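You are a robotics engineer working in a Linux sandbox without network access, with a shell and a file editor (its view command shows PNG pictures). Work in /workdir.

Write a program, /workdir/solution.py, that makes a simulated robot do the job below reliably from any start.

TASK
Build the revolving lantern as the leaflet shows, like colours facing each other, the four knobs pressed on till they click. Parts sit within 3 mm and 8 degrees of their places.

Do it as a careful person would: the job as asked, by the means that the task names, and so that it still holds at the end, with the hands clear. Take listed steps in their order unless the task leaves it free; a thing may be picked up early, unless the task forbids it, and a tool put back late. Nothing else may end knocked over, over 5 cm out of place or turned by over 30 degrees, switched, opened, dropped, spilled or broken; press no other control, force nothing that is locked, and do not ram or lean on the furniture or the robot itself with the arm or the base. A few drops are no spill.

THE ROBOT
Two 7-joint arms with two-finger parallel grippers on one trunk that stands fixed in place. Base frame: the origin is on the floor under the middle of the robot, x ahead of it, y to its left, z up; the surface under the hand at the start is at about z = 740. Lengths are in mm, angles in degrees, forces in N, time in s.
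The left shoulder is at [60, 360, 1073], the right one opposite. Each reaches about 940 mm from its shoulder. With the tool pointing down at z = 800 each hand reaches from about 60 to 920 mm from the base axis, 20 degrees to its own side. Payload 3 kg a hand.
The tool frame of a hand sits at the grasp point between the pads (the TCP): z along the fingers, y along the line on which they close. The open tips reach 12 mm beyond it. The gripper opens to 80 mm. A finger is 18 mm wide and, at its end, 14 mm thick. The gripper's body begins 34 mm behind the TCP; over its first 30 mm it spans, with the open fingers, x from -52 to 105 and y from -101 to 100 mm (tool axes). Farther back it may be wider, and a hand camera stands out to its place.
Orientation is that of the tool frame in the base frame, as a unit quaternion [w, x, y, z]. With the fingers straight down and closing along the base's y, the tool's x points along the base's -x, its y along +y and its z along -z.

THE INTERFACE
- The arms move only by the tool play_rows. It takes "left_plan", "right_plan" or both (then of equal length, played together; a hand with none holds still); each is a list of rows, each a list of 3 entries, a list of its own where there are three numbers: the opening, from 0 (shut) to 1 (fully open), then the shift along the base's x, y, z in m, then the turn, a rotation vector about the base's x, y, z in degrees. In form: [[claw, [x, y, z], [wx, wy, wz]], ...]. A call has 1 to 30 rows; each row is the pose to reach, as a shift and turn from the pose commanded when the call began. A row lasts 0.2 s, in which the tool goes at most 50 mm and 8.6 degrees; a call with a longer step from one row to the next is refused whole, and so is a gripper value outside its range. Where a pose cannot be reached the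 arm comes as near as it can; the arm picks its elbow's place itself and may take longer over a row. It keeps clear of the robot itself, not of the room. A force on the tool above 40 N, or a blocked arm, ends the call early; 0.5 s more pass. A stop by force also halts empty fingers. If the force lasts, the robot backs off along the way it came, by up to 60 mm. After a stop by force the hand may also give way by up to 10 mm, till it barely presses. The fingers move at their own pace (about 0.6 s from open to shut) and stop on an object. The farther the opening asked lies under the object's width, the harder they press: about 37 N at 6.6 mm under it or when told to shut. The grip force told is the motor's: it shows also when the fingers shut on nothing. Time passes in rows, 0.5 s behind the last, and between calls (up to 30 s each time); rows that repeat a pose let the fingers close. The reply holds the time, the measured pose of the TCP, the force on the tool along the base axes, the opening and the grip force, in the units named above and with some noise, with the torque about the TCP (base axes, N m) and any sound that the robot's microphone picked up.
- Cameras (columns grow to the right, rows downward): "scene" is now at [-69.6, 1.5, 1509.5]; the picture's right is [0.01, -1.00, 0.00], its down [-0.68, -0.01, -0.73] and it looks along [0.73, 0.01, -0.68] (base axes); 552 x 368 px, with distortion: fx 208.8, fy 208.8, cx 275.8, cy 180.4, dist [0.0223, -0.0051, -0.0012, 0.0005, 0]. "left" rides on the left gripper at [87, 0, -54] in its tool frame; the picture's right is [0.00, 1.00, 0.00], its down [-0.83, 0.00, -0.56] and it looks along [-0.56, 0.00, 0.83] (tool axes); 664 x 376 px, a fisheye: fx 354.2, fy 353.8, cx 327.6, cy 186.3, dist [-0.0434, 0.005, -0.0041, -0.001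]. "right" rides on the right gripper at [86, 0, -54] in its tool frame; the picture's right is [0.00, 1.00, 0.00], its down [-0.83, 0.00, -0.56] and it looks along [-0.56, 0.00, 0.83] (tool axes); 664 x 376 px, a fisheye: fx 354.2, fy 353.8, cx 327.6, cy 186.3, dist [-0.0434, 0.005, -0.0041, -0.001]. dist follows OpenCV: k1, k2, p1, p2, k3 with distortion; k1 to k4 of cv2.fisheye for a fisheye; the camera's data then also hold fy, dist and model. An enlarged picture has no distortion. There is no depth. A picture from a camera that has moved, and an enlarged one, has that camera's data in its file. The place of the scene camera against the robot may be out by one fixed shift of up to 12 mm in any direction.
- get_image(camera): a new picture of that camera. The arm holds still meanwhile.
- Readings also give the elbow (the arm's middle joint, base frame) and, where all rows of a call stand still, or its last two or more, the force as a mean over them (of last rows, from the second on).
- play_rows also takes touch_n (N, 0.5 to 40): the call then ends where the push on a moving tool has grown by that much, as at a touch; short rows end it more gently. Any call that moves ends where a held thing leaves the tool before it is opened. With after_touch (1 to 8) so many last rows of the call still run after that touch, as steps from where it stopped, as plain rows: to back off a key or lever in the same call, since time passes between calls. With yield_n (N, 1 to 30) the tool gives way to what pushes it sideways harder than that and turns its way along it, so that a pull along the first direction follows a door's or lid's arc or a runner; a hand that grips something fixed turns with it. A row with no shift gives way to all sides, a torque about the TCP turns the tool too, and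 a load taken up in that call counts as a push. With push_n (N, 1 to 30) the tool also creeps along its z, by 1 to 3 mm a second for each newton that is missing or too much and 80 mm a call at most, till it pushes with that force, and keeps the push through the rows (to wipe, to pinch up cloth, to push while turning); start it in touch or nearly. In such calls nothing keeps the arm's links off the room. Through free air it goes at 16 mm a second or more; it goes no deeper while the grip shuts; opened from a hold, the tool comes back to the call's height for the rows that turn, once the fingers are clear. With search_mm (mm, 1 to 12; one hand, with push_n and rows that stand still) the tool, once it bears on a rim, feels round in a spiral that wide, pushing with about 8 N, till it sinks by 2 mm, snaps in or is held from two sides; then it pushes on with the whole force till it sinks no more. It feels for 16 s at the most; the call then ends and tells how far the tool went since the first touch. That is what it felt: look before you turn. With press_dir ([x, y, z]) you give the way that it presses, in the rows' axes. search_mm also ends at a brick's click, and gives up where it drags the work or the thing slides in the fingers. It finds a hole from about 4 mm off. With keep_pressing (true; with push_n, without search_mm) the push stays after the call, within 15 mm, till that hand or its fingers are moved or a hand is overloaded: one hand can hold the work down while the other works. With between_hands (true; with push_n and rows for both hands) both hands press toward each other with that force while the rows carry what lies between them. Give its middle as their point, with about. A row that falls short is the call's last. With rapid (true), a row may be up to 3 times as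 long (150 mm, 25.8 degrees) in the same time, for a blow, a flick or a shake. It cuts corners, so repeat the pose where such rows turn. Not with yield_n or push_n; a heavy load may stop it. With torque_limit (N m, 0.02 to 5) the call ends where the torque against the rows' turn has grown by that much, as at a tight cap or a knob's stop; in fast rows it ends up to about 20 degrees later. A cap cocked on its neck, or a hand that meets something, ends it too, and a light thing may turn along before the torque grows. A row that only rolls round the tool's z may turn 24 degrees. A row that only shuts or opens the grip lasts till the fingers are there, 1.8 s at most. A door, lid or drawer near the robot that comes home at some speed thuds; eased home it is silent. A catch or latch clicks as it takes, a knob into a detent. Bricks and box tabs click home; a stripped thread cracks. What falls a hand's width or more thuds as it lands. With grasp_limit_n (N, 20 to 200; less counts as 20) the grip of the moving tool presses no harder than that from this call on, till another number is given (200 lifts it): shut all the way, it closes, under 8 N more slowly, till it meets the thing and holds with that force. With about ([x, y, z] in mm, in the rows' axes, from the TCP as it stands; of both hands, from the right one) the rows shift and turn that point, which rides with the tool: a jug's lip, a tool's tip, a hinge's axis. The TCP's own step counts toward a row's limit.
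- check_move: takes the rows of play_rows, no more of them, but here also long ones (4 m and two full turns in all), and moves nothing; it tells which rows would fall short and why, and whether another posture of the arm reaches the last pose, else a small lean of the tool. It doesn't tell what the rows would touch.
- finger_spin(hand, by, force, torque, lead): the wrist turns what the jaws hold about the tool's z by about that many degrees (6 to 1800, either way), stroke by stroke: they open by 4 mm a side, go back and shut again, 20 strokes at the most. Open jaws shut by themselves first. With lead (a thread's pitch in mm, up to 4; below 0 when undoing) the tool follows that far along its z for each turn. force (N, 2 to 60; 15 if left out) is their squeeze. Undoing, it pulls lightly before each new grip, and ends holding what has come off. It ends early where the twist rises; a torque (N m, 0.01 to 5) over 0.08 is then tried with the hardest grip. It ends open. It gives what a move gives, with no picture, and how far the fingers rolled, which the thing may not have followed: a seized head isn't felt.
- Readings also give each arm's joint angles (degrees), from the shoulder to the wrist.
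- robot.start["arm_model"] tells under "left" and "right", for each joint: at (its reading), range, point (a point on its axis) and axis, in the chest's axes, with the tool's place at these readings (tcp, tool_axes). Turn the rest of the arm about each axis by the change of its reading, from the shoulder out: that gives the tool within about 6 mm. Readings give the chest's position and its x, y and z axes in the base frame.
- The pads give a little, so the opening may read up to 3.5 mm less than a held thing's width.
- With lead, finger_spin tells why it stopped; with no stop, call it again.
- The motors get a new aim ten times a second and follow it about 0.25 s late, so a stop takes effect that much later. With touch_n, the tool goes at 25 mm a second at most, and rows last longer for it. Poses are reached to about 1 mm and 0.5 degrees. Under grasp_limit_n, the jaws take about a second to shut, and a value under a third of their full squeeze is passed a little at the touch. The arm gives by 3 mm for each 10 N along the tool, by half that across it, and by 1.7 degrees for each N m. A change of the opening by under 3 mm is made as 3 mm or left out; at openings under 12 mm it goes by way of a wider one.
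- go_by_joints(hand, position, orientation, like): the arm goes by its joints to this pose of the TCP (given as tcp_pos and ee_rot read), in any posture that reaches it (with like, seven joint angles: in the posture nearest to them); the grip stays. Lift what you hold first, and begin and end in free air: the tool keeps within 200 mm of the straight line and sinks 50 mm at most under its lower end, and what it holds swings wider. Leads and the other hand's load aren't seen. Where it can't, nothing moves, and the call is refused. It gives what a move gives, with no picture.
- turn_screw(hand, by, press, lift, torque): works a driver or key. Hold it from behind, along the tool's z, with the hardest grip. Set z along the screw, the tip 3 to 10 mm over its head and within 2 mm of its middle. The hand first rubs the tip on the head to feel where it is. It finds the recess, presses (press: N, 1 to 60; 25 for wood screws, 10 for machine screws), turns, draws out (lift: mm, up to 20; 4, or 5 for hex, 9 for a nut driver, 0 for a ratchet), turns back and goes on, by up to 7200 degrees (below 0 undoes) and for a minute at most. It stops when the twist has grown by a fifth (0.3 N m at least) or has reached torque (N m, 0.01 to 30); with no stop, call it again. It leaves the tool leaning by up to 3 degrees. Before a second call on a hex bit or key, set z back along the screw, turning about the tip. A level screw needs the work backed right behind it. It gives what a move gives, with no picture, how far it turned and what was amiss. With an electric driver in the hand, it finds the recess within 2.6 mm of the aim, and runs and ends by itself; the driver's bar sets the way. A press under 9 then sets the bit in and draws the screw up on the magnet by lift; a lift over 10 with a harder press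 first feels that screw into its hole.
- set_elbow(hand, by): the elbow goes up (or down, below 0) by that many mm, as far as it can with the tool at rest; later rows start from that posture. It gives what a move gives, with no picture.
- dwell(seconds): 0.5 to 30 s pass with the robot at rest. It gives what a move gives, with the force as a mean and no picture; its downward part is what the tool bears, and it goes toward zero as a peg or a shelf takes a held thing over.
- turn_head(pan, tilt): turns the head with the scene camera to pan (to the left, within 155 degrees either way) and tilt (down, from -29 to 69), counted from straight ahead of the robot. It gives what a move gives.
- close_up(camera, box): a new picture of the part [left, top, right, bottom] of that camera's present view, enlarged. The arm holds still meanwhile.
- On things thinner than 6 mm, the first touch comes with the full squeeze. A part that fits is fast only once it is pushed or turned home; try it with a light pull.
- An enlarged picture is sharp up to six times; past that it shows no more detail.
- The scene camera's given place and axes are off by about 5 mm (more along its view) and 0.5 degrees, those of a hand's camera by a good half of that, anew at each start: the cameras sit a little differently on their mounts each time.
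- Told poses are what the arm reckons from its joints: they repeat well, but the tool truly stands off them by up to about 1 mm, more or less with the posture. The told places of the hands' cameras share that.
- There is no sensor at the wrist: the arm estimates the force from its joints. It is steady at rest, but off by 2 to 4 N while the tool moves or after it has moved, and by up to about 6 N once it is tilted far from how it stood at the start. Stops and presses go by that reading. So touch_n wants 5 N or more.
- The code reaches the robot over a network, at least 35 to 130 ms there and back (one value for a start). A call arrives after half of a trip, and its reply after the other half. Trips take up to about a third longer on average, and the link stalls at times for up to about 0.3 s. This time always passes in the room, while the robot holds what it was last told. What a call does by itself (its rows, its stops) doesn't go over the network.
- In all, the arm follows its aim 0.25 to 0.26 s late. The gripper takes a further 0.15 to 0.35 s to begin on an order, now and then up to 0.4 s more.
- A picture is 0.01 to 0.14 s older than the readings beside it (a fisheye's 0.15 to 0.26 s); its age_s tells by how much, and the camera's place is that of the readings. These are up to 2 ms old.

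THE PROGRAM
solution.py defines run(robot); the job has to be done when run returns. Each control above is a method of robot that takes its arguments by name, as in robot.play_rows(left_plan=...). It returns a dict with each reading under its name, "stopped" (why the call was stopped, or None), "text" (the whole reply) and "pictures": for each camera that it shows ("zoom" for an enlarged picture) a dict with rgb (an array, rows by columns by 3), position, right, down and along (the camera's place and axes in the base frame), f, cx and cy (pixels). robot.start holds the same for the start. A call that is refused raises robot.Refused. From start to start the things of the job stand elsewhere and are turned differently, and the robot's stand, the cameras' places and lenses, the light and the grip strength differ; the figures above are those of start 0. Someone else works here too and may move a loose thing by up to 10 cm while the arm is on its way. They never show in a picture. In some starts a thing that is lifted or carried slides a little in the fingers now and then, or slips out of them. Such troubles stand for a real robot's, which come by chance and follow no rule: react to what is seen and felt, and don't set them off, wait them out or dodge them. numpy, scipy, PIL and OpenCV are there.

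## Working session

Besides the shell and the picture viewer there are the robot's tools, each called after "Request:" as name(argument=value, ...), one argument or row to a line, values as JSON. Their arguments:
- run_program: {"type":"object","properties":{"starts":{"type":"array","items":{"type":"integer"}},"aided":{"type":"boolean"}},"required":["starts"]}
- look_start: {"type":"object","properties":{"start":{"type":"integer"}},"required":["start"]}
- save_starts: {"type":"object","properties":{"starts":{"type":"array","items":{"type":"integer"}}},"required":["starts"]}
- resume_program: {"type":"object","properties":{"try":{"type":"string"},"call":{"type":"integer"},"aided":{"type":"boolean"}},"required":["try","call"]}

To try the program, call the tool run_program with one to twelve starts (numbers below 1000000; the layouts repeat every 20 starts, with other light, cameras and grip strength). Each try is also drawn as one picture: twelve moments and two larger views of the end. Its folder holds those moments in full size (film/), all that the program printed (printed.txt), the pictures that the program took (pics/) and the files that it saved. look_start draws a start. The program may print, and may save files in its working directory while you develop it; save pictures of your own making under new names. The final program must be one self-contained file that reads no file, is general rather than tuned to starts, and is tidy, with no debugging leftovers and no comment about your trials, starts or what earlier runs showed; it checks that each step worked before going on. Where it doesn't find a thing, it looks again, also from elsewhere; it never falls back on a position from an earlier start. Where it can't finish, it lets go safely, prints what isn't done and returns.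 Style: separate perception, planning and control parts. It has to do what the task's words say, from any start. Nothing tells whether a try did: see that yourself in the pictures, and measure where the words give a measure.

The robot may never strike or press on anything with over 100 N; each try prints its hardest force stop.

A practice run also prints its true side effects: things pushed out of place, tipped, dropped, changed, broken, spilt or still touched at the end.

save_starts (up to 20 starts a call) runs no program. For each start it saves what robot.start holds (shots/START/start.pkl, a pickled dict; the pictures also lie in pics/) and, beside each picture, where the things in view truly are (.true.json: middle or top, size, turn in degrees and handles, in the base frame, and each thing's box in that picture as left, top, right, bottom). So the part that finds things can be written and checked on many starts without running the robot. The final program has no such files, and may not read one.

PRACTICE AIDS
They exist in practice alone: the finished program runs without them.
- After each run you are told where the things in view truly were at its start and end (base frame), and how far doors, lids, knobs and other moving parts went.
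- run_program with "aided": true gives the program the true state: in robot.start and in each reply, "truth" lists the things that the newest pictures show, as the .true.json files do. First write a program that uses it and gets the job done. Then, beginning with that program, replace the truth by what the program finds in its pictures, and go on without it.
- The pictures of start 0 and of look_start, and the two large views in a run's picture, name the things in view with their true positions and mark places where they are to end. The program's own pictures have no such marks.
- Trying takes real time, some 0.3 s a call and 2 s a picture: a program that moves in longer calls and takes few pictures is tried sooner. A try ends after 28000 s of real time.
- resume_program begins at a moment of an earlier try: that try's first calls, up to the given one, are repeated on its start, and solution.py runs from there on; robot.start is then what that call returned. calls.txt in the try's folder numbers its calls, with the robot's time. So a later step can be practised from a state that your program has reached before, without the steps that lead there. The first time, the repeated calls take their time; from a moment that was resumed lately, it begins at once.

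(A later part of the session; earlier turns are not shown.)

```bash
cd /workdir; cat src/f_planning.py
```

```text
# =============================================================================
# Planning: reach, clearance, grasps and paths
# =============================================================================

class ArmModel:
    """Kinematics of one arm, for many poses at once."""

    STRETCH_LIMIT = 42.0
    # Balls that fill the forearm: how far inward of the wrist and back from it each lies, and its radius.
    FOREARM_BALLS = ((0, 0, 64), (40, 0, 60), (78, 0, 58), (78, 60, 50), (72, 120, 48), (50, 175, 56), (10, 230, 68))

    def __init__(self, start, side):
        self.side, model = side, start["arm_model"][side]
        chest = pose(start["chest position"], axes=np.array(start["chest axes"], float).T)
        self.zero = np.array(model["at"], float)
        self.limits = np.array(model["range"], float)
        self.limits[3, 0] = self.STRETCH_LIMIT
        self.points = moved(chest, model["point"])
        self.axes = unit(np.array(model["axis"], float) @ chest[:3, :3].T)
        self.tool = chest @ pose(model["tcp"], axes=np.array(model["tool_axes"], float).T)
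        self.shoulder = self.points[0]
        self.sense = np.sign(self.axes[0, 2])

    def forward(self, joints):
        """Tool positions and axes, and each joint's point and axis."""
        axes, shift = np.tile(np.eye(3), (len(joints), 1, 1)), np.zeros((len(joints), 3))
        points, directions = [], []
        for k in range(7):
            points.append(axes @ self.points[k] + shift)
            directions.append(axes @ self.axes[k])
            axes = axes @ turn(np.outer(joints[:, k] - self.zero[k], self.axes[k]))
            shift = points[-1] - axes @ self.points[k]
        return axes @ self.tool[:3, 3] + shift, axes @ self.tool[:3, :3], np.stack(points, 1), np.stack(directions, 1)

    def bearing(self, tool):
        return bearing_of(tool[:3, 3] - self.shoulder)

    def heading(self, tool):
        """The tool's yaw, counted the way round that the last joint can go."""
        middle = self.bearing(tool) - self.sense * self.limits[6].mean()
        return middle + wrapped(np.degrees(np.arctan2(-tool[0, 1], tool[1, 1])) - middle)

    def solve(self, tools):
        """Elbow-up postures for the tool poses, and the degrees left to the nearest joint limit."""
        tools = np.array(tools)
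        bearings = np.array([self.bearing(tool) for tool in tools])
        rolls = bearings - np.array([self.heading(tool) for tool in tools])
        joints = np.tile([0.0, 25, 0, 105, 0, 50, 0], (len(tools), 1))
        joints[:, 0], joints[:, 6] = self.sense * bearings, self.sense * rolls
        low, high = self.limits.T
        for _ in range(30):
            position, axes, points, directions = self.forward(joints)
            twist = Rotation.from_matrix(tools[:, :3, :3] @ axes.transpose(0, 2, 1)).as_rotvec()
            error = np.concatenate([(tools[:, :3, 3] - position) / 300, twist], 1)
            rates = np.concatenate([np.cross(directions, position[:, None] - points) / 300, directions], 2)
            wish = np.maximum(low + 30 - joints, 0) - np.maximum(joints - high + 30, 0)
            wish[:, 2] -= joints[:, 2] * 0.5
            wish = np.radians(wish) * 0.4
            rest = error - np.einsum("bjk,bj->bk", rates, wish)
            gram = rates.transpose(0, 2, 1) @ rates + 2e-4 * np.eye(6)
            step = np.degrees(wish + (rates @ np.linalg.solve(gram, rest[..., None]))[..., 0])
            joints = joints + step * np.minimum(1, 20 / np.abs(step).max(1, keepdims=True).clip(1e-9))
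            joints[:, 3] = np.maximum(joints[:, 3], self.STRETCH_LIMIT - 10)
        spare = np.minimum(joints - low, high - joints).min(1)
        return joints, np.where(np.linalg.norm(error, axis=1) < 0.01, spare, -99.0)

    def detour(self, start, end):
        """How far the tool strays while the joints go straight between two postures that share its pose."""
        first, middle, last = self.forward(np.linspace(start, end, 3))[0]
        return np.linalg.norm(middle - (first + last) / 2)

    def forearm(self, joints):
        """Points along the underside of the wrist and forearm."""
        _, _, points, directions = self.forward(joints)
        wrist = points[:, 5]
        inward, back = -np.sign(self.shoulder[1]) * directions[:, 5], unit(points[:, 3] - wrist)
        radii, angles = np.sqrt(np.linspace(0, 1, 160)), np.arange(160) * np.pi * (3 - np.sqrt(5))
        bowl = np.c_[radii * np.cos(angles), radii * np.sin(angles), -np.sqrt(1 - radii ** 2)]
        return np.concatenate([(wrist + aside * inward + behind * back)[:, None] + radius * bowl
                               for aside, behind, radius in self.FOREARM_BALLS], axis=1)


def box_skin(low, high, step=6.0):
    ticks = [np.linspace(a, b, int((b - a) / step) + 2) for a, b in zip(low, high)]
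    grid = np.stack(np.meshgrid(*ticks), -1).reshape(-1, 3)
    return grid[np.any(np.isclose(grid, low) | np.isclose(grid, high), axis=1)]


def tube_skin(radius, low, high, step=8.0):
    angles = np.linspace(0, 2 * np.pi, int(2 * np.pi * radius / step), endpoint=False)
    return np.array([(radius * np.cos(a), radius * np.sin(a), z) for a in angles for z in np.arange(low, high, step)])


HAND_SKIN = np.concatenate([
    box_skin((-19, -102, -70), (19, 102, -34)), box_skin((-23, -102, -126), (23, 104, -70), 8),
    box_skin((-52, -17, -80), (-19, 17, -42)), box_skin((76, -13, -78), (108, 13, -44)),
    box_skin((19, -6, -96), (80, 6, -70)), box_skin((-27, -92, -152), (27, -40, -110), 8),
    tube_skin(33, -108, -86), tube_skin(46, -240, -104)])


FINGER_TIP, POISE = 12.0, 5.0


def finger_skin(width):
    finger = box_skin((-9.5, 0, -34), (9.5, 14.5, FINGER_TIP), 4)
    finger[:, 1] += width / 2 + np.interp(-finger[:, 2], (6, 23), (0, 11.5))
    return np.concatenate([finger, finger * (1, -1, 1)])


def mesh_skin(mesh, step=8.0):
    return np.concatenate([box_skin(rings.min((0, 1)), rings.max((0, 1)) + 1e-3, step) for rings, _ in mesh.pieces])


class Relief:
    """The heights of everything on the table, widened by several margins.

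    Above the level `cruise` a hand is safe even from things that somebody has moved.
    """

    CELL, ORIGIN, SHAPE = 1.5, np.array([300.0, -650.0]), (600, 900)
    MARGINS = (1.5, 3.0, 4.5, 6.0, 9.0, 12.0, 18.0)

    def __init__(self, bodies):
        heights = np.zeros(self.SHAPE, np.float32)
        pieces = [moved(at, rings).reshape(-1, 3) for mesh, at in bodies for rings, _ in mesh.pieces]
        for piece in sorted(pieces, key=lambda corners: corners[:, 2].max()):
            cells = np.rint((piece[:, 1::-1] - self.ORIGIN[::-1]) / self.CELL).astype(np.int32)
            cv2.fillConvexPoly(heights, cv2.convexHull(cells), float(piece[:, 2].max()))
        self.cruise = 9 + max(moved(at, mesh.corners)[:, 2].max() for mesh, at in bodies if mesh is not LEAFLET.mesh)
        self.layers = {}
        for margin in self.MARGINS:
            size = 2 * int(margin / self.CELL) + 1
            wider = cv2.dilate(heights, cv2.getStructuringElement(cv2.MORPH_ELLIPSE, (size, size)))
            self.layers[margin] = np.maximum(wider + margin / 2, TABLE_Z + 1.0)

    def lift(self, points, margin):
        """How far each set of points has to rise to keep this margin."""
        cells = np.rint((points[..., :2] - self.ORIGIN) / self.CELL).astype(int).clip(0, np.array(self.SHAPE) - 1)
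        return (self.layers[margin][cells[..., 0], cells[..., 1]] - points[..., 2]).max(-1)

    def climb(self, points):
        """How far each set of points has to rise to the cruising level."""
        return self.cruise - points[..., 2].min(-1)

    def clearance(self, points):
        return max([0.0] + list(itertools.takewhile(lambda margin: self.lift(points, margin) <= 0, self.MARGINS)))


def likenesses(kind, at):
    """The poses in which a part looks the same as at `at`."""
    return [at @ pose(yaw=angle) for angle in np.arange(0, 360, kind.period or 15)]


def grasp_of(kind, point, pitch):
    return pose(point, axes=tool_axes(kind.grip_yaw, pitch))


@dataclass
class Stance:
    """A tool pose, the part's pose that goes with it, and how comfortable it is (1 at best, below 0 unusable)."""
    tool: np.ndarray
    part: np.ndarray
    ease: float


def best_stance(model, relief, parts, grasp, opening, rise):
    """Among equivalent poses of a part, the one where the hand has most room and reach, also `rise` mm higher."""
    skin = np.concatenate([HAND_SKIN, finger_skin(opening)])
    tools = [part @ grasp for part in parts]
    usable = [k for k, tool in enumerate(tools) if abs(tool[2, 1]) < 0.15 and tool[2, 2] < -0.45
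              and (HAND_SKIN @ tool[2, :3]).min() + tool[2, 3] > TABLE_Z + 5]
    best = Stance(tools[0], parts[0], -9.0)
    if not usable:
        return best
    joints, spare = model.solve([raised(tools[k], height) for height in (0, rise) for k in usable])
    for k, joint_spare, forearm in zip(usable, spare.reshape(2, -1).min(0), model.forearm(joints)):
        if joint_spare < 0:
            continue
        room = relief.clearance(np.concatenate([moved(tools[k], skin), forearm]))
        # Turned a little outward, the hand lets the other hand's camera see between its fingers.
        twist = abs(wrapped(model.heading(tools[k]) + 0.35 * model.bearing(tools[k])))
        ease = min((room - 2) / 7, joint_spare / 18, 1.0) - twist / 2000
        if ease > best.ease:
            best = Stance(tools[k], parts[k], ease)
    return best


@dataclass
class Grip:
    """How the jaws take a part. `hold` is the part's pose in the tool frame once they are shut."""
    stance: Stance
    hold: np.ndarray
    opening: float
    widths: tuple             # the least and the most that the shut jaws may read


def upright_grips(model, relief, part):
    kind = part.kind
    for point, pitch in itertools.product(kind.grips, kind.pitches):
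        grasp = grasp_of(kind, point, pitch)
        stance = best_stance(model, relief, likenesses(kind, part.at), grasp, kind.opening, 70)
        yield Grip(stance, inverse(grasp), kind.opening, jaw_readings(kind.width))


def jaw_readings(width):
    return max(width - 3.8, 1.0), width + 2.5


def fits_in_hand(kind, hold):
    skin = moved(inverse(hold), HAND_SKIN)
    return not any(np.all((skin > rings.min((0, 1)) - 3) & (skin < rings.max((0, 1)) + 3), axis=1).any()
                   for rings, _ in kind.mesh.pieces)


def crosswise_grips(model, relief, part, pitches, skews=(0,), asides=(0,)):
    """Grips across a fallen part, in another order after each miss. Jaws that come askew turn it square."""
    kind = part.kind
    ends = [part.at, kind.end_for_end(part.at)] if kind is POST else [part.at]
    roll = np.radians(wrapped(yaw_of(inverse(levelled(part.at)) @ part.at), kind.period)) if kind.period else 0
    for aside, skew, (height, width), pitch, at, facing in itertools.product(
            asides, skews, kind.stations, np.roll(pitches, -part.misses), ends, (0, 180)):
        point, slant = moved(at, (0, 0, height)), np.radians(min(abs(skew), 80))
        across = width * (np.cos(roll) + abs(np.sin(roll))) / np.cos(slant) + 19 * np.tan(slant)
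        opening = max(min(across, 2 * kind.mesh.radius) + 12, 18)
        tool = pose(point, bearing_of(at[:3, 2]) + facing + skew) @ pose((aside, 0, 0), axes=tool_axes(0, pitch))
        fingers = moved(tool, finger_skin(opening))
        tool = raised(tool, max(relief.lift(fingers, 3.0) + 0.8, 0))
        bite = 2 * point[2] - tool[2, 3] - fingers[:, 2].min()
        hold = inverse(tool) @ pose(point, skew) @ pose(-point) @ levelled(at)
        if opening <= 80 and bite > 3.5 and fits_in_hand(kind, hold):
            stance = best_stance(model, relief, [part.at], inverse(part.at) @ tool, opening, 150)
            yield Grip(stance, hold, opening, (2.0, opening - 3) if skew else jaw_readings(width))


def righting_grips(model, relief, part):
    return crosswise_grips(model, relief, part, (-45, 28, -52, 22, -38, 35, -60, 45, -30, 15))


def rescuing_grips(model, relief, part):
    pitches, skews = (0, 20, -20, -42), (0, 25, -25, 48, -48)
    if part.kind.height > 40:
        return crosswise_grips(model, relief, part, pitches + (28, -55), skews)
    return crosswise_grips(model, relief, part, pitches, skews + (70, -70, 90), asides=(0, -4, 4, -8, 8))


def fingertip_grips(model, relief, part):
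    """Shut fingertips poised just above a fallen part, to bear on it."""
    for (height, width), pitch in itertools.product(part.kind.stations[::-1], (0, 15, 26, -20, -35, -50)):
        crown = moved(part.at, (0, 0, height)) + (width / 2 + POISE) * UP
        for yaw in bearing_of(part.at[:3, 2]) + np.arange(0, 360, 30) if width > 10 else ():
            tool = pose(crown, axes=tool_axes(yaw, pitch)) @ pose((-9 * np.sign(pitch), 0, -FINGER_TIP))
            hold = inverse(tool) @ part.at
            yield Grip(best_stance(model, relief, [part.at], inverse(hold), 0, 150), hold, 0.0, (-1.0, 2.0))


@dataclass
class Transfer:
    """How one hand takes a part and sets it down."""
    side: str
    part: Thing
    grip: Grip
    place: Stance

    @property
    def ease(self):
        return min(self.grip.stance.ease, self.place.ease)


@dataclass
class Drag:
    """How one hand shifts a part without lifting it."""
    side: str
    part: Thing
    grip: Grip
    shift: np.ndarray


def best_place(model, relief, goals, hold, opening, rise, enough=0.25):
    """`goals` are lists of equivalent poses of a held part; gives the first easy stance, else the least cramped."""
    stances = []
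    for goal in goals:
        stances.append(best_stance(model, relief, goal, inverse(hold), opening, rise))
        if stances[-1].ease > enough:
            break
    return max(stances, key=lambda stance: stance.ease)


def plan_transfer(models, bench, parts, goals, rise, grips=upright_grips):
    """The first comfortable transfer of one of the parts to one of the goals, else the least cramped, else None."""
    best, goal = None, goals[0][0]
    for part in sorted(parts, key=lambda part: distance(part.at, goal)):
        relief = Relief(bench.bodies(without=part))
        for model in sorted(models, key=lambda model: -model.shoulder[1] * (part.at[1, 3] + 0.3 * goal[1, 3] - 20)):
            for grip in grips(model, relief, part):
                if grip.stance.ease > (best.ease if best else 0):
                    place = best_place(model, relief, goals, grip.hold, grip.opening, rise)
                    if place.ease > (best.ease if best else 0):
                        best = Transfer(model.side, part, grip, place)
                if best and best.ease > 0.5:
                    return best
            if best and best.ease > 0.25:
                return best
    return best


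def plan_step(models, bench):
    """A transfer for the leaflet's next step, or None."""
    kind, seats = bench.due()
    parts = [part for part in bench.at_rest() if part.kind is kind and not part.fallen]
    plans = (plan_transfer(models, bench, parts, [likenesses(kind, bench.base.at @ seat)], kind.entry + 12)
< truncated lines 313-352 >
...p there; or None."""
    kind = part.kind
    if not can_grip(models, bench, part, rescuing_grips):
        return None
    for spot in itertools.islice(free_spots(bench, part, keep_out, part.at[:2, 3], gap=85), 5):
        laid = [Thing(kind, at) for at in ways_to_lie(kind, spot)]
        goal = [thing.at for thing in laid
                if plan_stand(models, bench.imagine(gone=[part], new=[thing]), thing, tries=2)]
        transfer = goal and plan_transfer(models, bench, [part], [goal], 30, rescuing_grips)
        if transfer:
            return transfer
    return None


def plan_drag(models, bench, part, shifts, grips):
    """The first of these shifts that sweeps nothing else along and that a hand can follow with a grip; or None."""
    relief, now = Relief(bench.bodies(without=part)), footprint(*part.body)
    others = [footprint(*thing.body) for thing in [bench.base] + bench.fixtures + bench.at_rest()
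              if thing not in (part, part.rack)]
    usable = [(model, grip) for model in models for grip in grips(model, relief, part) if grip.stance.ease > 0.1]
    for shift in shifts:
        swept = cv2.convexHull(np.concatenate([now, now + shift[:2]]).astype(np.float32))[:, 0]
        if all(gap_between(swept, other) > min(4, gap_between(now, other) - 1) for other in others):
            for model, grip in sorted(usable, key=lambda pair: -round(pair[1].stance.ease * 2))[:12]:
                if all(best_stance(model, relief, [shifted(part.at, share * shift)], inverse(grip.hold), grip.opening,
                                   40).ease > 0 for share in (0.25, 0.5, 0.75, 1)):
                    return Drag(model.side, part, grip, shift)
    return None


def plan_drag_out(models, bench, part):
    """A drag that brings a fallen part more into the open; a round one is only drawn along its axis."""
    base, others = footprint(*bench.base.body), [footprint(*body) for body in bench.surroundings(part)]

    def merit(shift):
        outline = footprint(part.kind.mesh, shifted(part.at, shift))
        room = min(gap_between(outline, base), 110) + min(30, *[gap_between(outline, other) for other in others])
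        out_of_place = max(outline[:, 0].mean() - 740, 0) + 5 * max(540 - outline[:, 0].min(), 0)
        return room - out_of_place - 0.3 * np.linalg.norm(shift)

    bearings = bearing_of(part.at[:3, 2]) + np.arange(0, 360, 15 if part.kind.period else 180)
    shifts = [moved(pose(yaw=bearing), (length, 0, 0)) for bearing in bearings for length in (30, 60, 100, 150)]
    shifts = [shift for shift in shifts if footprint(*part.body)[:, 0].min() + shift[0] > 500]
    return plan_drag(models, bench, part, sorted(shifts, key=merit, reverse=True), fingertip_grips)


def drawn_out(panel):
    """The panel as it would stand if it were drawn along its slot toward the robot."""
    along = -panel.rack.at[:3, 0] * np.sign(panel.rack.at[0, 0])
    way = PANEL_OVERHANG - (panel.at - panel.rack.at)[:3, 3] @ along
    return Thing(panel.kind, shifted(panel.at, way * along), rack=panel.rack)


def plan_draw_panel(models, bench):
    """A drag that brings a far panel within reach of the next step, or None."""
    for panel in [part for part in bench.at_rest() if part.kind is bench.due()[0] and part.kind in PANELS and part.rack]:
        nearer = drawn_out(panel)
        if plan_step(models, bench.imagine(gone=[panel], new=[nearer])):
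            return plan_drag(models, bench, panel, [(nearer.at - panel.at)[:3, 3]], upright_grips)
    return None


def plan_relay(models, bench):
    """A transfer that stands a part on the table so that the next step can take it from there, or None."""
    kind, seats = bench.due()
    for part in [part for part in bench.at_rest() if part.kind is kind and kind.stands and not part.fallen]:
        midway = (part.at[:2, 3] + (bench.base.at @ seats[0])[:2, 3]) / 2 - (150, 0)
        for spot in itertools.islice(free_spots(bench, part, [], midway), 12):
            transfer = plan_transfer(models, bench, [part], [likenesses(kind, spot)], 30)
            if transfer and plan_step(models, bench.imagine(gone=[part], new=[Thing(kind, transfer.place.part)])):
                return transfer
    return None


def plan_release(model, bench, part, hold):
    """A pose in which the hand can leave its part: on a free spot, else where it was taken."""
    kind, relief = part.kind, Relief(bench.bodies())
    for spot in itertools.islice(free_spots(bench, part, [], part.at[:2, 3], gap=60), 12 * kind.stands):
        goals = ways_to_stand(kind, spot) + [ways_to_lie(kind, spot)]
        stance = best_place(model, relief, goals, hold, kind.opening, 30)
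        if stance.ease > 0:
            return stance.part
    return part.at


def plan_route(model, relief, start, end, skin, steps=24):
    """Tool poses from start to end that pass over everything; `skin` is what the hand carries, in its frame."""
    share = np.linspace(0, 1, steps + 1)
    headings = model.heading(start), model.heading(end)
    leans = [pose(axes=turn([0, 0, -heading]) @ at[:3, :3]) for heading, at in zip(headings, (start, end))]
    line = [pose(blend(start, end, s)[:3, 3], np.interp(s, (0, 1), headings)) @ blend(*leans, s) for s in share]
    from_ends = np.minimum(share, 1 - share) * (distance(start, end) + 2 * abs(headings[1] - headings[0]))
    margins = np.where(from_ends > 45, 18.0, 4.5)
    climbs = relief.climb(np.array([moved(at, skin) for at in line]))
    inward = unit((model.shoulder - line[steps // 2][:3, 3]) * (1, 1, 0))
    best = None
    for ramp, bow in ((1, 0), (70, 0), (70, 40), (100, 80), (200, 130), (400, 190)):
        path = [shifted(at, bow * np.sin(np.pi * s) * inward) for at, s in zip(line, share)]
        forearms = model.forearm(model.solve(path)[0])
        needs = [relief.lift(np.concatenate([moved(at, skin), forearm]), margin)
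                 for at, forearm, margin in zip(path, forearms, margins)]
        needs = np.maximum(needs, climbs * np.minimum(from_ends / ramp, 1)).clip(0)
        path = [raised(at, lift) for at, lift in zip(path, arch_over(ndimage.maximum_filter1d(needs, 3)))]
        spare = model.solve(path)[1].min()
        if best is None or spare > best[0]:
            best = spare, [start, *path, end]
        if spare > -4:
            break
    return best[1]


def arch_over(heights):
    """The lowest concave line that lies on or above the heights."""
    index, arch = np.arange(len(heights)), np.array(heights, float)
    for first, last in itertools.combinations(index, 2):
        chord = np.interp(index, (first, last), (heights[first], heights[last]), left=0, right=0)
        arch = np.maximum(arch, chord)
    return arch


def viewpoint(camera_mount, target, reach, heading, pitch, off_axis=34.0):
    """The tool pose from which the hand's camera sees the target `reach` mm away, `off_axis` from the tool's z."""
    axes = tool_axes(heading, pitch)
    sight = reach * np.array([-np.sin(np.radians(off_axis)), 0, np.cos(np.radians(off_axis))])
    return pose(target - axes @ (camera_mount[:3, 3] + sight), axes=axes)


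def in_sight(camera_mount, tool, target):
    """The tool pose, shifted on its level, from which the hand's camera has the target well within its picture."""
    sight = target - moved(tool, camera_mount[:3, 3])
    across, _, along = sight @ tool[:3, :3]
    angle = np.radians(np.clip(np.degrees(np.arctan2(-across, along)), 17, 44))
    ray, heading = tool[:3, :3] @ (-np.sin(angle), 0, np.cos(angle)), unit(tool[:3, 0] * (1, 1, 0))
    return shifted(tool, (sight - ray * sight[2] / min(ray[2], -0.4)) @ heading * heading)


def first_free(model, relief, tools, opening=80.0):
    """The first of these tool poses that the arm reaches with room to spare, or None."""
    joints, spare = model.solve(tools)
    skin = np.concatenate([HAND_SKIN, finger_skin(opening)])
    for tool, joint_spare, forearm in zip(tools, spare, model.forearm(joints)):
        if joint_spare > 3 and relief.lift(np.concatenate([moved(tool, skin), forearm]), 18.0) <= 0:
            return tool
    return None


def footprint(mesh, at):
    """The outline, seen from above, of a thing."""
    return cv2.convexHull(moved(at, mesh.corners)[:, :2].astype(np.float32))[:, 0]


def gap_between(first, second):
    """How far apart two convex outlines are, at least; below 0 where they overlap."""
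    sides = np.concatenate([outline - np.roll(outline, 1, axis=0) for outline in (first, second)])
    directions = unit(np.c_[sides[:, 1], -sides[:, 0]]).T
    a, b = first @ directions, second @ directions
    return float(np.maximum(a.min(0) - b.max(0), b.min(0) - a.max(0)).max())


def swept_by_base(start, end):
    corners = np.concatenate([footprint(BASE.mesh, blend(start, end, share)) for share in (0, 0.5, 1)])
    return cv2.convexHull(corners)[:, 0]


def reach_at_sites(models, bench, sites):
    """For each site of the base, the least joint degrees to spare in the remaining steps with posts and panels."""
    worst = np.full(len(sites), 90.0)
    for kind, seat in bench.pending():
        if kind in (POST, *PANELS):
            model = models[0 if kind is POST else 1]
            grasp = grasp_of(kind, kind.grips[0], 25)
            tools = [at @ grasp for site in sites for at in likenesses(kind, raised(site @ seat, kind.entry + 10))]
            worst = np.minimum(worst, model.solve(tools)[1].reshape(len(sites), -1).max(1))
    return worst


def rehearse(models, bench):
    """The least ease with which the remaining posts and panels get from their racks to their seats."""
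    worst = 1.0
    for kind, seat in bench.pending():
        used = [part for part in bench.loose if part.kind is kind][:1]
        racked = [part for part in bench.at_rest() if part.kind is kind and part.rack]
        if kind in (POST, *PANELS) and racked:
            goals = [likenesses(kind, bench.base.at @ seat)]
            transfer = plan_transfer(models, bench, racked, goals, kind.entry + 12)
            if not transfer and kind in PANELS:
                nearer = [drawn_out(panel) for panel in racked]
                bench = bench.imagine(gone=racked, new=nearer)
                transfer = plan_transfer(models, bench, nearer, goals, kind.entry + 12)
            if not transfer:
                return -1.0
            used, worst = [transfer.part], min(worst, transfer.ease)
        bench = bench.imagine(gone=used, built=[Thing(kind, seat)])
    return worst


def open_sites(bench):
    """(effort, site, things in the way) for the places where the base could be slid, the easiest first."""
    now = bench.base.at
    outlines = {thing: footprint(*thing.body) for thing in bench.fixtures + bench.at_rest()}
    gaps_now = {thing: gap_between(footprint(*bench.base.body), outline) for thing, outline in outlines.items()}
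    options = [(0.0, now, [])]
    for dx, dy in itertools.product(range(-260, 101, 13), range(-195, 196, 13)):
        site = shifted(now, (dx, dy, 0))
        if 630 < site[0, 3] < 780 and abs(site[1, 3]) < 100 and np.hypot(dx, dy) > 20:
            swept, final = swept_by_base(now, site), footprint(BASE.mesh, site)
            in_way = [thing for thing, outline in outlines.items()
                      if gap_between(swept, outline) < min(10, gaps_now[thing] - 1)
                      or gap_between(final, outline) < (36 if thing.kind in (KNOB, LIGHT) else 18)]
            if all(thing.kind.stands and not thing.rack for thing in in_way):
                effort = np.hypot(dx, dy) / 80 + sum(0.5 if thing.kind is KNOB else 2.5 for thing in in_way)
                options.append((effort, site, in_way))
    return sorted(options, key=lambda option: option[0])


def plan_site(models, bench):
    """Where to build: a pose of the base within easy reach, near where it stands, and the things in its way."""
    options, tried = open_sites(bench), []
    for first in range(0, len(options), 20):
        batch = options[first:first + 20]
        for (_, site, in_way), spare in zip(batch, reach_at_sites(models, bench, [option[1] for option in batch])):
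            if spare > 9 and len(tried) < 10 and all(distance(site, other) > 20 for _, other, _ in tried):
                tried.append((rehearse(models, bench.imagine(site=site, gone=in_way)), site, in_way))
                if tried[-1][0] > 0.25:
                    return site, in_way
    return max(tried, key=lambda trial: trial[0], default=options[0])[1:]


def plan_slide(model, relief, bench, site):
    """A grasp for sliding the base, and its width: on the boss or the top's handle, else on a rod."""
    base, kinds = bench.base.at, [part.kind for part in bench.built]
    holds = [] if SPINDLE in kinds else [(BASE, pose())]
    holds += [(TOP, part.at) for part in bench.built if part.kind is TOP]
    handles = [([like @ grasp_of(kind, kind.grips[0], pitch) for like in likenesses(kind, at)], kind.width)
               for kind, at in holds for pitch in kind.pitches]
    way = (inverse(base) @ site)[:3, 3]
    rods = sorted(corner_seats(ROD_TOP - 2), key=lambda rod: -rod[:3, 3] @ way)
    handles += [([rod @ pose(axes=tool_axes(model.bearing(base) - yaw_of(base), pitch))], 6.0)
                for rod in rods[:3] for pitch in (20, 35) if TOP not in kinds]
    for grasps, width in handles:
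        eases = [min(best_stance(model, relief, [base], grasp, width + 10, 60).ease,
                     model.solve([site @ grasp])[1][0] / 18) for grasp in grasps]
        if max(eases) > 0.1:
            return grasps[np.argmax(eases)], width
    return None


def plan_press(models, relief, knob_at):
    """The side and the tool pose with which shut fingertips rest on the tip of a knob, or None."""
    for pitch in (0, 10, 20, 30):
        touch = lengthwise(grasp_of(KNOB, (0, 0, KNOB.height), pitch), -FINGER_TIP)
        stances = {model.side: best_stance(model, relief, likenesses(KNOB, raised(knob_at, 12)), touch, 0, 30)
                   for model in models}
        side = max(stances, key=lambda side: stances[side].ease)
        if stances[side].ease > 0.2:
            return side, raised(stances[side].tool, -12)
    return None


def free_spots(bench, part, keep_out, near, gap=38.0):
    """Poses on the table, the nearest first and not close together, where a part can stand clear of everything else."""
    outlines = [footprint(*body) for body in bench.bodies(part)] + list(keep_out)
    yaw, taken = yaw_of(part.at) if part.kind is TOP else 0, []
    spots = [pose((x, y, TABLE_Z), yaw) for x in range(540, 760, 20) for y in range(-480, 560, 20)]
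    for spot in sorted(spots, key=lambda spot: np.linalg.norm(spot[:2, 3] - near)):
        outline = footprint(part.kind.mesh, spot)
        if (outline[:, 0].min() > 490 + gap and all(distance(spot, other) > 35 for other in taken)
                and all(gap_between(outline, other) > gap for other in outlines)):
            taken.append(spot)
            yield spot
```

```bash
cd /workdir; cat src/i_job.py; cat resume.sh build.sh
```

```text
# =============================================================================
# The job
# =============================================================================

# Where a part catches on the rim, it is tried at these offsets along its own x and y.
PECKS = np.array([(0, 0, 0), (0, 0.7, 0), (0, -0.7, 0), (0.8, 0, 0), (-0.8, 0, 0)])


class Job:
    PATIENCE = 30             # how many steps may go by without any headway

    def __init__(self, robot):
        self.robot, self.bench = robot, Bench()
        self.arms = {side: Arm(robot, side) for side in ("left", "right")}
        self.models = [arm.model for arm in self.arms.values()]
        self.scout = Scout(robot, list(self.arms.values()), self.bench)
        self.calibrated, self.surveyed = False, False
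        self.site = None

    def holder(self):
        return next((arm for arm in self.arms.values() if arm.part), None)

    def free_models(self):
        return [arm.model for arm in self.arms.values() if not arm.part]

    # ---- taking a part and putting it down --------------------------------------

    def close_in(self, arm, part, grasp):
        """Looks at the part from above everything, and again from close by; ends with the fingers round it."""
        kind, relief, mount = part.kind, self.scout.relief(), arm.camera.mount
        middle, headroom = moved(part.at, kind.mesh.centre), part.top + 26 - (part.at @ grasp)[2, 3]
        lookout = lengthwise(raised(part.at @ grasp, headroom), -25 - 0.8 * kind.span)
        if kind in PANELS:
            across = part.at[:3, 1]
            lookout = shifted(lookout, 80 * across * np.sign(across @ (arm.model.shoulder - middle)))
        arm.travel(relief, arm.aloft(relief, in_sight(mount, arm.aloft(relief, lookout), middle)))
        self.scout.locate(arm, part)
        nearer = raised(part.at @ grasp, headroom + 0.8 * kind.span)
        in_view = kind not in PANELS and distance(in_sight(mount, nearer, middle), nearer) < 25
        if in_view and arm.tool[2, 3] > nearer[2, 3] + 40:
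            arm.descend(nearer)
            self.scout.locate(arm, part)
        arm.descend(part.at @ grasp)

    def take_hold(self, plan):
        arm, part, grip = self.arms[plan.side], plan.part, plan.grip
        self.scout.keep_watch(self.scout.other(arm), clear_of=grip.stance.tool)
        arm.withdraw(self.scout.relief())
        part.at, arm.claw = grip.stance.part, grip.opening / 80
        try:
            self.close_in(arm, part, inverse(part.at) @ grip.stance.tool)
            arm.shut(part.kind.squeeze)
            if not arm.feels(grip.widths):
                raise Setback(f"the fingers missed the {part.kind.name}")
        except Setback:
            part.note_miss()
            raise
        part.misses = 0
        return arm

    def pick(self, transfer):
        arm, part = self.take_hold(transfer), transfer.part
        arm.take_load(part, transfer.grip.hold)
        way_out = 30 * UP if part.fallen else LIFTS.get(part.kind, 30) * part.at[:3, 2]
        if arm.glide(shifted(arm.aim, way_out), step=10, rest=0):
            raise Setback(f"the {part.kind.name} did not come up")
        return arm

    def drag(self, plan):
        """Shifts a part along: pinched between the fingers, or under their shut tips."""
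        arm, part = self.take_hold(plan), plan.part
        if plan.grip.opening:
            arm.glide(shifted(arm.aim, plan.shift), step=6)
        else:
            arm.sink(arm.tool[2, 3] - POISE, -POISE, POISE, careful=[(POISE, -POISE)])
            arm.wipe(plan.shift)
        part.at, part.astray = shifted(part.at, plan.shift), part.fallen
        arm.withdraw(self.scout.relief())

    def put_down(self, arm, spot):
        """Carries the held part low and sets it down by touch. If it may not stand, it is looked for afterwards."""
        part, relief, target = arm.part, self.scout.relief(), spot @ inverse(arm.hold)
        unsure = part.fallen or part.misses > 0 or tilt_of(spot) > 8
        self.scout.keep_watch(self.scout.other(arm), clear_of=target)
        relief.cruise = self.bench.clutter_top() + 10 - SLIDE_ALLOWANCE
        arm.travel(relief, arm.aloft(relief, target))
        arm.glide(raised(target, arm.aim[2, 3] - target[2, 3]))
        height = arm.sink(target[2, 3], -5, 2.0, careful=[(10, -5)])
        if height > SLIDE_ALLOWANCE + 5:
            arm.rise(20)
            raise Setback(f"something is in the way of the {part.kind.name}")
        self.let_go(arm)
        part.at, part.astray, part.misses = spot, unsure or height > 4, 0

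    def let_go(self, arm):
        part = arm.drop_load()
        arm.open(arm.opening)
        arm.rise(part.top + 26 - arm.tool[2, 3] + (ROD_TOP - BASE_FLOOR - POST_LENGTH if part.kind is POST else 0))

    def carry(self, transfer):
        self.put_down(self.pick(transfer), transfer.place.part)

    def set_aside(self, part, keep_out=()):
        """Stands a part on a free spot; one that has fallen among other things is first brought into the open."""
        models, bench = self.free_models(), self.bench
        elusive = part.fallen and part.misses % 3 == 2
        if not elusive and (transfer := plan_stand(models, bench, part, keep_out)):
            self.carry(transfer)
        elif not elusive and part.fallen and (transfer := plan_rescue(models, bench, part, keep_out)):
            self.carry(transfer)
        elif part.fallen and (drag := plan_drag_out(models, bench, part)):
            self.drag(drag)
        else:
            part.note_miss()
            raise Setback(f"the {part.kind.name} cannot be stood on a free spot")

    # ---- bringing the base within reach ------------------------------------------

    def base_is_at(self, site):
        base = self.bench.base.at
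        return site is not None and distance(base, site) < 12 and angle_between(base, site) < 5

    def draw_base_near(self):
        """One step toward having the base where both arms reach all round it."""
        site, in_way = plan_site(self.models, self.bench)
        if in_way:
            self.set_aside(in_way[0], [swept_by_base(self.bench.base.at, site)])
        elif not self.base_is_at(site):
            self.slide_base(site)
        if self.base_is_at(site):
            self.site = self.bench.base.at

    def slide_base(self, site):
        base, relief = self.bench.base, self.scout.relief()
        plans = [(self.arms[model.side], *plan) for model in self.free_models()
                 if (plan := plan_slide(model, relief, self.bench, site))]
        if not plans:
            raise Setback("the base is out of reach")
        arm, grasp, width = max(plans, key=lambda plan: plan[2])
        self.scout.keep_watch(self.scout.other(arm), clear_of=site @ grasp)
        arm.withdraw(relief)
        arm.claw = (width + 10) / 80
        arm.travel(relief, arm.aloft(relief, raised(base.at @ grasp, 40)))
        self.scout.lantern_views(arm, base.body)
        arm.descend(base.at @ grasp)
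        arm.shut(20.0)
        if arm.feels(jaw_readings(width)):
            arm.glide(shifted(arm.aim, (site - base.at)[:3, 3]), step=6)
            base.at = pose((*(arm.tool @ inverse(grasp))[:2, 3], TABLE_Z), yaw_of(base.at))
        arm.open(arm.opening)
        arm.glide(arm.aloft(relief, raised(arm.aim, 40)), rest=2)
        self.scout.lantern_views(arm, base.body)

    # ---- building ---------------------------------------------------------------

    def line_up(self, arm, seat, height):
        """Brings the held part to `height` above its seat, by what the cameras show."""
        for _ in range(3):
            self.scout.measure_hold(arm)
            target = raised(self.bench.base.at @ seat @ inverse(arm.hold), height)
            if distance(target, arm.tool) < 3 and angle_between(target, arm.tool) < 2:
                break
            arm.glide(target, rest=2)

    def feel_in(self, arm, seat, pecks):
        """Lowers the held part into its seat and tells whether it got there."""
        kind, hold = arm.part.kind, arm.hold
        careful = [(kind.entry + 4, kind.entry - 5), (8, -6)]
        for offset in pecks:
            seated = self.bench.base.at @ seat @ pose(offset) @ inverse(hold)
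            arm.glide(raised(seated, arm.aim[2, 3] - seated[2, 3]), rest=2)
            height = arm.sink(seated[2, 3], kind.entry - 5, kind.proud, careful)
            if kind in PANELS:
                self.scout.measure_hold(arm)
                if angle_between(hold, arm.hold) > 1.5 or distance(hold, arm.hold) > 3:
                    return False
            if height < kind.entry - 3.5:
                return arm.sink(seated[2, 3], -6, kind.proud, careful) < kind.proud
            arm.rise(kind.entry + 4 - height, step=10)
        return False

    def insert(self, arm, seat):
        kind, relief = arm.part.kind, self.scout.relief()

        def seated():
            return self.bench.base.at @ seat @ inverse(arm.hold)

        hover = kind.entry + 9
        hover += max(relief.lift(moved(raised(self.bench.base.at @ seat, hover), mesh_skin(kind.mesh)), 4.5), 0)
        arm.travel(relief, arm.aloft(relief, raised(seated(), hover + SLIDE_ALLOWANCE)))
        self.scout.keep_watch(self.scout.other(arm))
        self.scout.measure_hold(arm)
        arm.descend(raised(seated(), hover))
        for widening in (1.0, 2.2, 1.5):
            self.line_up(arm, seat, hover)
            if self.feel_in(arm, seat, widening * PECKS):
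                return
            arm.rise(seated()[2, 3] + hover - arm.aim[2, 3])
        raise Setback(f"the {kind.name} would not go in")

    def go_on_with(self, arm):
        """Builds the held part in; if it is not due, or will not go in as it is held, it is put down."""
        part, clicks = arm.part, arm.clicks
        seat = plan_seat(arm.model, self.bench, part.kind, arm.hold)
        if seat is not None and (part.misses < 2 or not part.kind.stands):
            part.misses += 1
            self.insert(arm, seat)
            self.bench.build(part, seat, clicked=arm.clicks > clicks)
            self.let_go(arm)
            self.check(arm, self.bench.built[-1])
        elif not part.kind.stands and not self.base_is_at(self.site):
            self.draw_base_near()
        else:
            self.put_down(arm, plan_release(arm.model, self.bench, part, arm.hold))

    def add_part(self):
        """Takes a part of the kind that is due; where no grasp leads to a seat, it is first stood up elsewhere."""
        kind, _ = self.bench.due()
        fallen = [part for part in self.bench.at_rest() if part.kind is kind and part.fallen]
        if transfer := plan_step(self.models, self.bench):
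            self.go_on_with(self.pick(transfer))
        elif transfer := plan_relay(self.models, self.bench):
            self.carry(transfer)
        elif drag := plan_draw_panel(self.models, self.bench):
            self.drag(drag)
        elif fallen:
            self.set_aside(min(fallen, key=lambda part: part.misses))
        else:
            self.site = None
            raise Setback(f"no grasp serves for the {kind.name}")

    def press_on(self, knob):
        """Presses on the knob's tip with shut fingers till it clicks, or is found to be home already."""
        base, relief = self.bench.base, self.scout.relief()
        plan = plan_press(self.models, relief, base.at @ knob.at)
        if not plan:
            raise Setback("a knob is out of reach")
        arm, touch = self.arms[plan[0]], inverse(base.at) @ plan[1]
        self.scout.keep_watch(self.scout.other(arm))
        arm.travel(relief, raised(base.at @ touch, 25))
        arm.shut()
        self.scout.lantern_views(arm, base.body)
        arm.descend(raised(base.at @ touch, 8))
        clicks, home = arm.clicks, (base.at @ touch)[2, 3]
        before = arm.sink(home, -6, 4.0, careful=[(8, -6)])
        for force in (20, 30, 30):
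            if arm.clicks == clicks and before > -4:
                arm.press(force)
        arm.press(2)
        after, knob.misses, knob.checked = arm.tool[2, 3] - home, knob.misses + 1, False
        gave_way = before - after > 0.7 * KNOB_STROKE
        knob.clicked = arm.clicks > clicks or (abs(after) < 2.5 and (gave_way or knob.misses > 1))
        arm.rise(25)
        self.check(arm, knob)

    def check(self, arm, part):
        """Looks at a built part; if it is not seen in its place, it counts as astray."""
        part.checked = self.scout.is_seated(arm, part)
        if not part.checked:
            self.bench.built.remove(part)
            self.bench.loose.append(Thing(part.kind, self.bench.base.at @ part.at, astray=True))

    # ---- choosing what to do next -----------------------------------------------

    def next_step(self):
        bench, scout = self.bench, self.scout
        strays = [part for part in bench.loose if part.astray and not part.held]
        unchecked = [part for part in bench.built if not part.checked]
        if not self.surveyed:
            scout.look_round()
            self.surveyed = True
        elif not self.calibrated:
            scout.calibrate()
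            self.calibrated, self.surveyed = True, False
        elif strays:
            scout.hunt(strays[0])
            bench.doubt_wheel(strays[0])
        elif any(part.kind is PANEL for part in bench.loose):
            scout.sort_panels(self.arms["right"])
        elif self.holder():
            self.go_on_with(self.holder())
        elif unchecked:
            for arm in self.arms.values():
                scout.keep_watch(arm)
            self.check(self.arms["left"], unchecked[0])
        elif not self.base_is_at(self.site):
            self.draw_base_near()
        elif self.unpressed():
            self.press_on(self.unpressed()[0])
        else:
            self.add_part()

    def unpressed(self):
        return [part for part in self.bench.built if part.kind is KNOB and not part.clicked]

    def left_to_do(self):
        return ([f"put in a {kind.name}" for kind, _ in self.bench.pending()]
                + [f"check a {part.kind.name}" for part in self.bench.built if not part.checked]
                + ["press a knob home" for _ in self.unpressed()])

    def attempt(self, step):
        """Runs a step; after a setback nothing is taken to be where it was."""
        try:
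            step()
        except (Setback, self.robot.Refused) as setback:
            print("Setback:", setback)
            self.surveyed = False

    def wind_up(self):
        """Leaves the hands empty and clear of the table, and tells what is not done."""
        for _ in range(3):
            if arm := self.holder():
                self.attempt(lambda: self.put_down(arm, plan_release(arm.model, self.bench, arm.part, arm.hold)))
        self.attempt(self.scout.park)
        print("Not done: " + "; ".join(self.left_to_do()) if self.left_to_do() else "The lantern is built.")

    def carry_out(self):
        fewest, idle = np.inf, 0
        while self.left_to_do() and idle < self.PATIENCE:
            self.attempt(self.next_step)
            left = len(self.left_to_do()) + len(self.bench.pending())
            fewest, idle = min(fewest, left), 0 if left < fewest else idle + 1
        self.wind_up()


def run(robot):
    Job(robot).carry_out()
#!/bin/bash
# resume.sh RUNPREFIX CALL [python statement(s) using job] : dev build that continues from a checkpoint
cd /workdir
python3 - "$@" <<'P'
import sys,glob,zlib,base64
d=glob.glob('/workdir/runs/'+sys.argv[1]+'*')[0]; c=int(sys.argv[2])
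blob=base64.b64encode(zlib.compress(open(f'{d}/ck{c}.pkl','rb').read(),9)).decode()
body=sys.argv[3] if len(sys.argv)>3 else 'job.carry_out()'
open('/tmp/_resume.py','w').write(f'\ndef run(robot):\n    job = _restore(robot, "{blob}", {c})\n'+''.join('    '+l+'\n' for l in body.split('\n')))
P
./build.sh /tmp/_resume.py
#!/bin/bash
# ./build.sh [final | extra dev files...]
cd /workdir
if [ "$1" = final ]; then cat src/[a-z]_*.py > solution.py; else cat src/[a-z]_*.py "$@" dev/trace.py > solution.py; fi
python3 -m py_compile solution.py && wc -l solution.py
```

```bash
cd /workdir; sed -n 310,356p src/f_planning.py; cat src/g_control.py
```

```text
    kind, seats = bench.due()
    parts = [part for part in bench.at_rest() if part.kind is kind and not part.fallen]
    plans = (plan_transfer(models, bench, parts, [likenesses(kind, bench.base.at @ seat)], kind.entry + 12)
             for seat in seats)
    return next(filter(None, plans), None)


def plan_seat(model, bench, kind, hold):
    """The seat, in the base's frame, for a part that is in the hand; None if it is not due or cannot get there."""
    due, seats = bench.due()
    goals = [likenesses(kind, bench.base.at @ seat) for seat in seats]
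    stance = best_place(model, Relief(bench.bodies()), goals, hold, kind.opening, kind.entry + 12, enough=0.0)
    return inverse(bench.base.at) @ stance.part if kind is due and stance.ease > -0.2 else None


def ways_to_stand(kind, spot):
    """Poses from which a part that is let go ends upright on the spot: square ones first, then tipped ones."""
    return [[kind.resting(at @ leaning(tip)) for at in likenesses(kind, spot)]
            for tip in np.unique(np.linspace(0, kind.rights, 3))]


def ways_to_lie(kind, spot):
    middle = pose(-kind.mesh.centre)
    return [kind.resting(spot @ pose(yaw=yaw) @ leaning(90) @ middle) for yaw in range(0, 360, 30)]


def can_grip(models, bench, part, grips):
    relief = Relief(bench.bodies(without=part))
    return any(grip.stance.ease > 0 for model in models for grip in grips(model, relief, part))


def plan_stand(models, bench, part, keep_out=(), tries=12):
    """A transfer that stands a part, upright or fallen, on a free spot near it; or None."""
    grips = righting_grips if part.fallen else upright_grips
    if not can_grip(models, bench, part, grips):
        return None
    spots = itertools.islice(free_spots(bench, part, keep_out, part.at[:2, 3]), tries)
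    plans = (plan_transfer(models, bench, [part], ways_to_stand(part.kind, spot), 30, grips) for spot in spots)
    return next(filter(None, plans), None)


def plan_rescue(models, bench, part, keep_out=()):
    """A transfer that lays a fallen part out in the open, in such a way that it can be stood up there; or None."""
    kind = part.kind
    if not can_grip(models, bench, part, rescuing_grips):
        return None
    for spot in itertools.islice(free_spots(bench, part, keep_out, part.at[:2, 3], gap=85), 5):


# =============================================================================
# Control: one arm's moves
# =============================================================================

class Setback(Exception):
    """A step did not work; it may be tried again."""


def paced(path, step=36.0, swing=7.0):
    """Row poses along a path, starting and ending gently."""
    costs = [max(distance(a, b) / step, angle_between(a, b) / swing, 1e-6) for a, b in zip(path, path[1:])]
    marks = np.r_[0, np.cumsum(costs)]
    count = int(np.ceil(marks[-1] + 1))
    speeds = np.ones(count)
    speeds[[0, -1]] = 0.5
    places = np.interp(np.cumsum(speeds) / speeds.sum() * marks[-1], marks, np.arange(len(path)))
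    pairs = [(min(int(place), len(path) - 2), place) for place in places]
    return [blend(path[k], path[k + 1], place - k) for k, place in pairs]


class Arm:
    """`tool` is the hand's measured pose; `aim` follows the commanded one, from which the rows are counted."""

    def __init__(self, robot, side):
        self.robot, self.side = robot, side
        self.model = ArmModel(robot.start, side)
        self.camera = HandCamera(robot, side)
        self.claw, self.clicks = 1.0, 0
        self.part, self.hold = None, None     # what it carries, and that part's pose in the tool frame
        self.opening = 80.0                   # how wide the fingers stood before they last shut
        self._note(robot.start)
        self.aim = self.tool

    def _note(self, reply):
        self.tool = told_tool(reply, self.side)
        self.width = reply[self.side + "_grip_width"]
        self.joints = np.array(reply[self.side + "_joint angles"], float)
        self.clicks += any(line.startswith("heard") and ("snap" in line or "click" in line)
                           for line in reply["text"].splitlines())

    def _follow(self, last, stopped):
        way = (last - self.aim)[:3, 3]
        share = (self.tool - self.aim)[:3, 3] @ way / max(way @ way, 1e-6) if stopped else 1.0
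        aimed = blend(self.aim, last, share)
        agrees = distance(aimed, self.tool) < 2 and angle_between(aimed, self.tool) < 1
        self.aim = blend(aimed, self.tool, 0.3) if agrees else self.tool

    def _batch(self, poses):
        return list(itertools.takewhile(lambda at: angle_between(self.aim, at) < 100, poses[:30]))

    def play(self, poses, **options):
        """Runs one row for each pose; gives the reason why it stopped early, or None."""
        while poses:
            batch = self._batch(poses)
            rows = [[self.claw, ((at - self.aim)[:3, 3] / 1000).tolist(), turn_between(self.aim, at).tolist()]
                    for at in batch]
            reply = self.robot.play_rows(**{self.side + "_plan": rows}, **options)
            stopped, poses = reply["stopped"], poses[len(batch):]
            self._note(reply)
            if poses and not stopped:
                self.aim = batch[-1]
            else:
                self._follow(batch[-1], stopped)
            if self.part and ("left the tool" in (stopped or "") or self.width < 0.4 * self.part.kind.width):
                part = self.drop_load()
                part.astray = True
                raise Setback(f"the {part.kind.name} slipped out of the {self.side} hand")
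            if stopped:
                return stopped
        return None

    def take_load(self, part, hold):
        self.part, self.hold, part.held = part, hold, True

    def drop_load(self):
        """Notes that the part is no longer in the hand, and gives it."""
        part, self.part = self.part, None
        part.at, part.held, part.rack = self.tool @ self.hold, False, None
        return part

    def skin(self):
        """Points on the hand and its load, in the tool frame; the load may hang lower than believed."""
        carried = [moved(self.hold, mesh_skin(self.part.kind.mesh)) - drop * self.tool[2, :3]
                   for drop in (0, SLIDE_ALLOWANCE) if self.part]
        return np.concatenate([HAND_SKIN, finger_skin(max(self.width, 80 * self.claw)), *carried])

    def aloft(self, relief, tool):
        """The pose straight above `tool` where the hand and its load are at the cruising level."""
        points = moved(tool, self.skin())
        return raised(tool, max(relief.climb(points), relief.lift(points, 6.0), 0))

    def withdraw(self, relief):
        """Lets go of what it does not carry and rises straight out from among the things."""
        if not self.part and self.claw == 0 and self.width > 1:
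            self.open(self.opening)
        if distance(self.aloft(relief, self.aim), self.aim) > 5:
            self.glide(self.aloft(relief, self.aim))

    def travel(self, relief, target, rest=2):
        """Goes over everything on the table to a pose in free air."""
        rows = paced(plan_route(self.model, relief, self.aim, target, self.skin()))
        rows += [target] * rest
        while rows:
            leg = self._batch(rows)
            stopped, rows = self.play(leg), rows[len(leg):]
            if stopped:
                raise Setback(f"the {self.side} hand did not get through: {stopped}")
            self.raise_elbow()
        if distance(self.tool, target) > 8:
            raise Setback(f"the {self.side} hand did not get through: out of reach")

    def raise_elbow(self):
        """Brings the elbow back up where it has wandered to the side, with the tool at rest."""
        (wanted,), spare = self.model.solve([self.aim])
        if spare > 0 and abs(self.joints[2] - wanted[2]) > 25:
            self._note(self.robot.set_elbow(hand=self.side, by=300))
            if abs(self.joints[2] - wanted[2]) > 25 and self.model.detour(self.joints, wanted) < 6:
                self.swing_to(self.aim, wanted)

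    def swing_to(self, target, posture):
        x, y, z, w = Rotation.from_matrix(target[:3, :3]).as_quat()
        self._note(self.robot.go_by_joints(hand=self.side, position=target[:3, 3].tolist(), orientation=[w, x, y, z],
                                           like=posture.tolist()))
        self._follow(target, None)

    def glide(self, target, step=20.0, rest=1):
        return self.play(paced([self.aim, target], step) + [target] * rest)

    def rise(self, height, step=20.0):
        return self.glide(raised(self.aim, height), step, rest=2)

    def lower(self, depth, careful=(), touch=7.0):
        """Goes straight down, slowly within the `careful` ranges of depth, and stops at a touch."""
        depths = [0.0]
        while depths[-1] < depth:
            ahead = min([start for start, end in careful if end > depths[-1]], default=depth) - depths[-1]
            depths.append(min(depths[-1] + np.clip(ahead, 1.5, 20), depth))
        return self.play([raised(self.aim, -down) for down in depths[1:]], touch_n=touch)

    def descend(self, target):
        """Goes over a pose and feels its way down to it."""
        stopped = self.glide(raised(target, self.aim[2, 3] - target[2, 3])) or self.lower((self.aim - target)[2, 3])
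        if distance(self.tool, target) > (2.5 if stopped else 4):
            self.rise(20)
            raise Setback(f"the {self.side} hand met something on its way down")

    def sink(self, level, until, enough, careful):
        """Goes down to `until` mm above a level, slowly within the `careful` ranges of height; gives the height left.

        After a touch it goes on as long as that gains ground and it is not yet as low as `enough`.
        """
        height = self.tool[2, 3] - level
        while True:
            stopped = self.lower(height - until, [(height - top, height - bottom) for top, bottom in careful])
            before, height = height, self.tool[2, 3] - level
            if not stopped or height < enough or before - height < 1:
                return height

    def press(self, force):
        self.play([self.aim] * 10, push_n=force, press_dir=[0, 0, -1])

    def wipe(self, shift, force=6.0):
        """Moves along while bearing down."""
        self.play(paced([self.aim, shifted(self.aim, shift)], step=6), push_n=force, press_dir=[0, 0, -1])

    def open(self, width):
        self.claw = min(width / 80, 1.0)
        self.play([self.aim])

    def shut(self, squeeze=200.0):
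        self.opening, self.claw = 80 * self.claw, 0.0
        self.play([self.aim] * 2, grasp_limit_n=squeeze)

    def feels(self, widths):
        return widths[0] < self.width < widths[1]

    def blinds(self, own):
        """The hand and its load as they hide things from its own camera, or from another."""
        load = [(self.part.kind.mesh, self.tool @ self.hold)] if self.part else []
        return [(finger_mesh(self.width), self.tool)] + ([] if own else [(HAND, self.tool)]) + load
```

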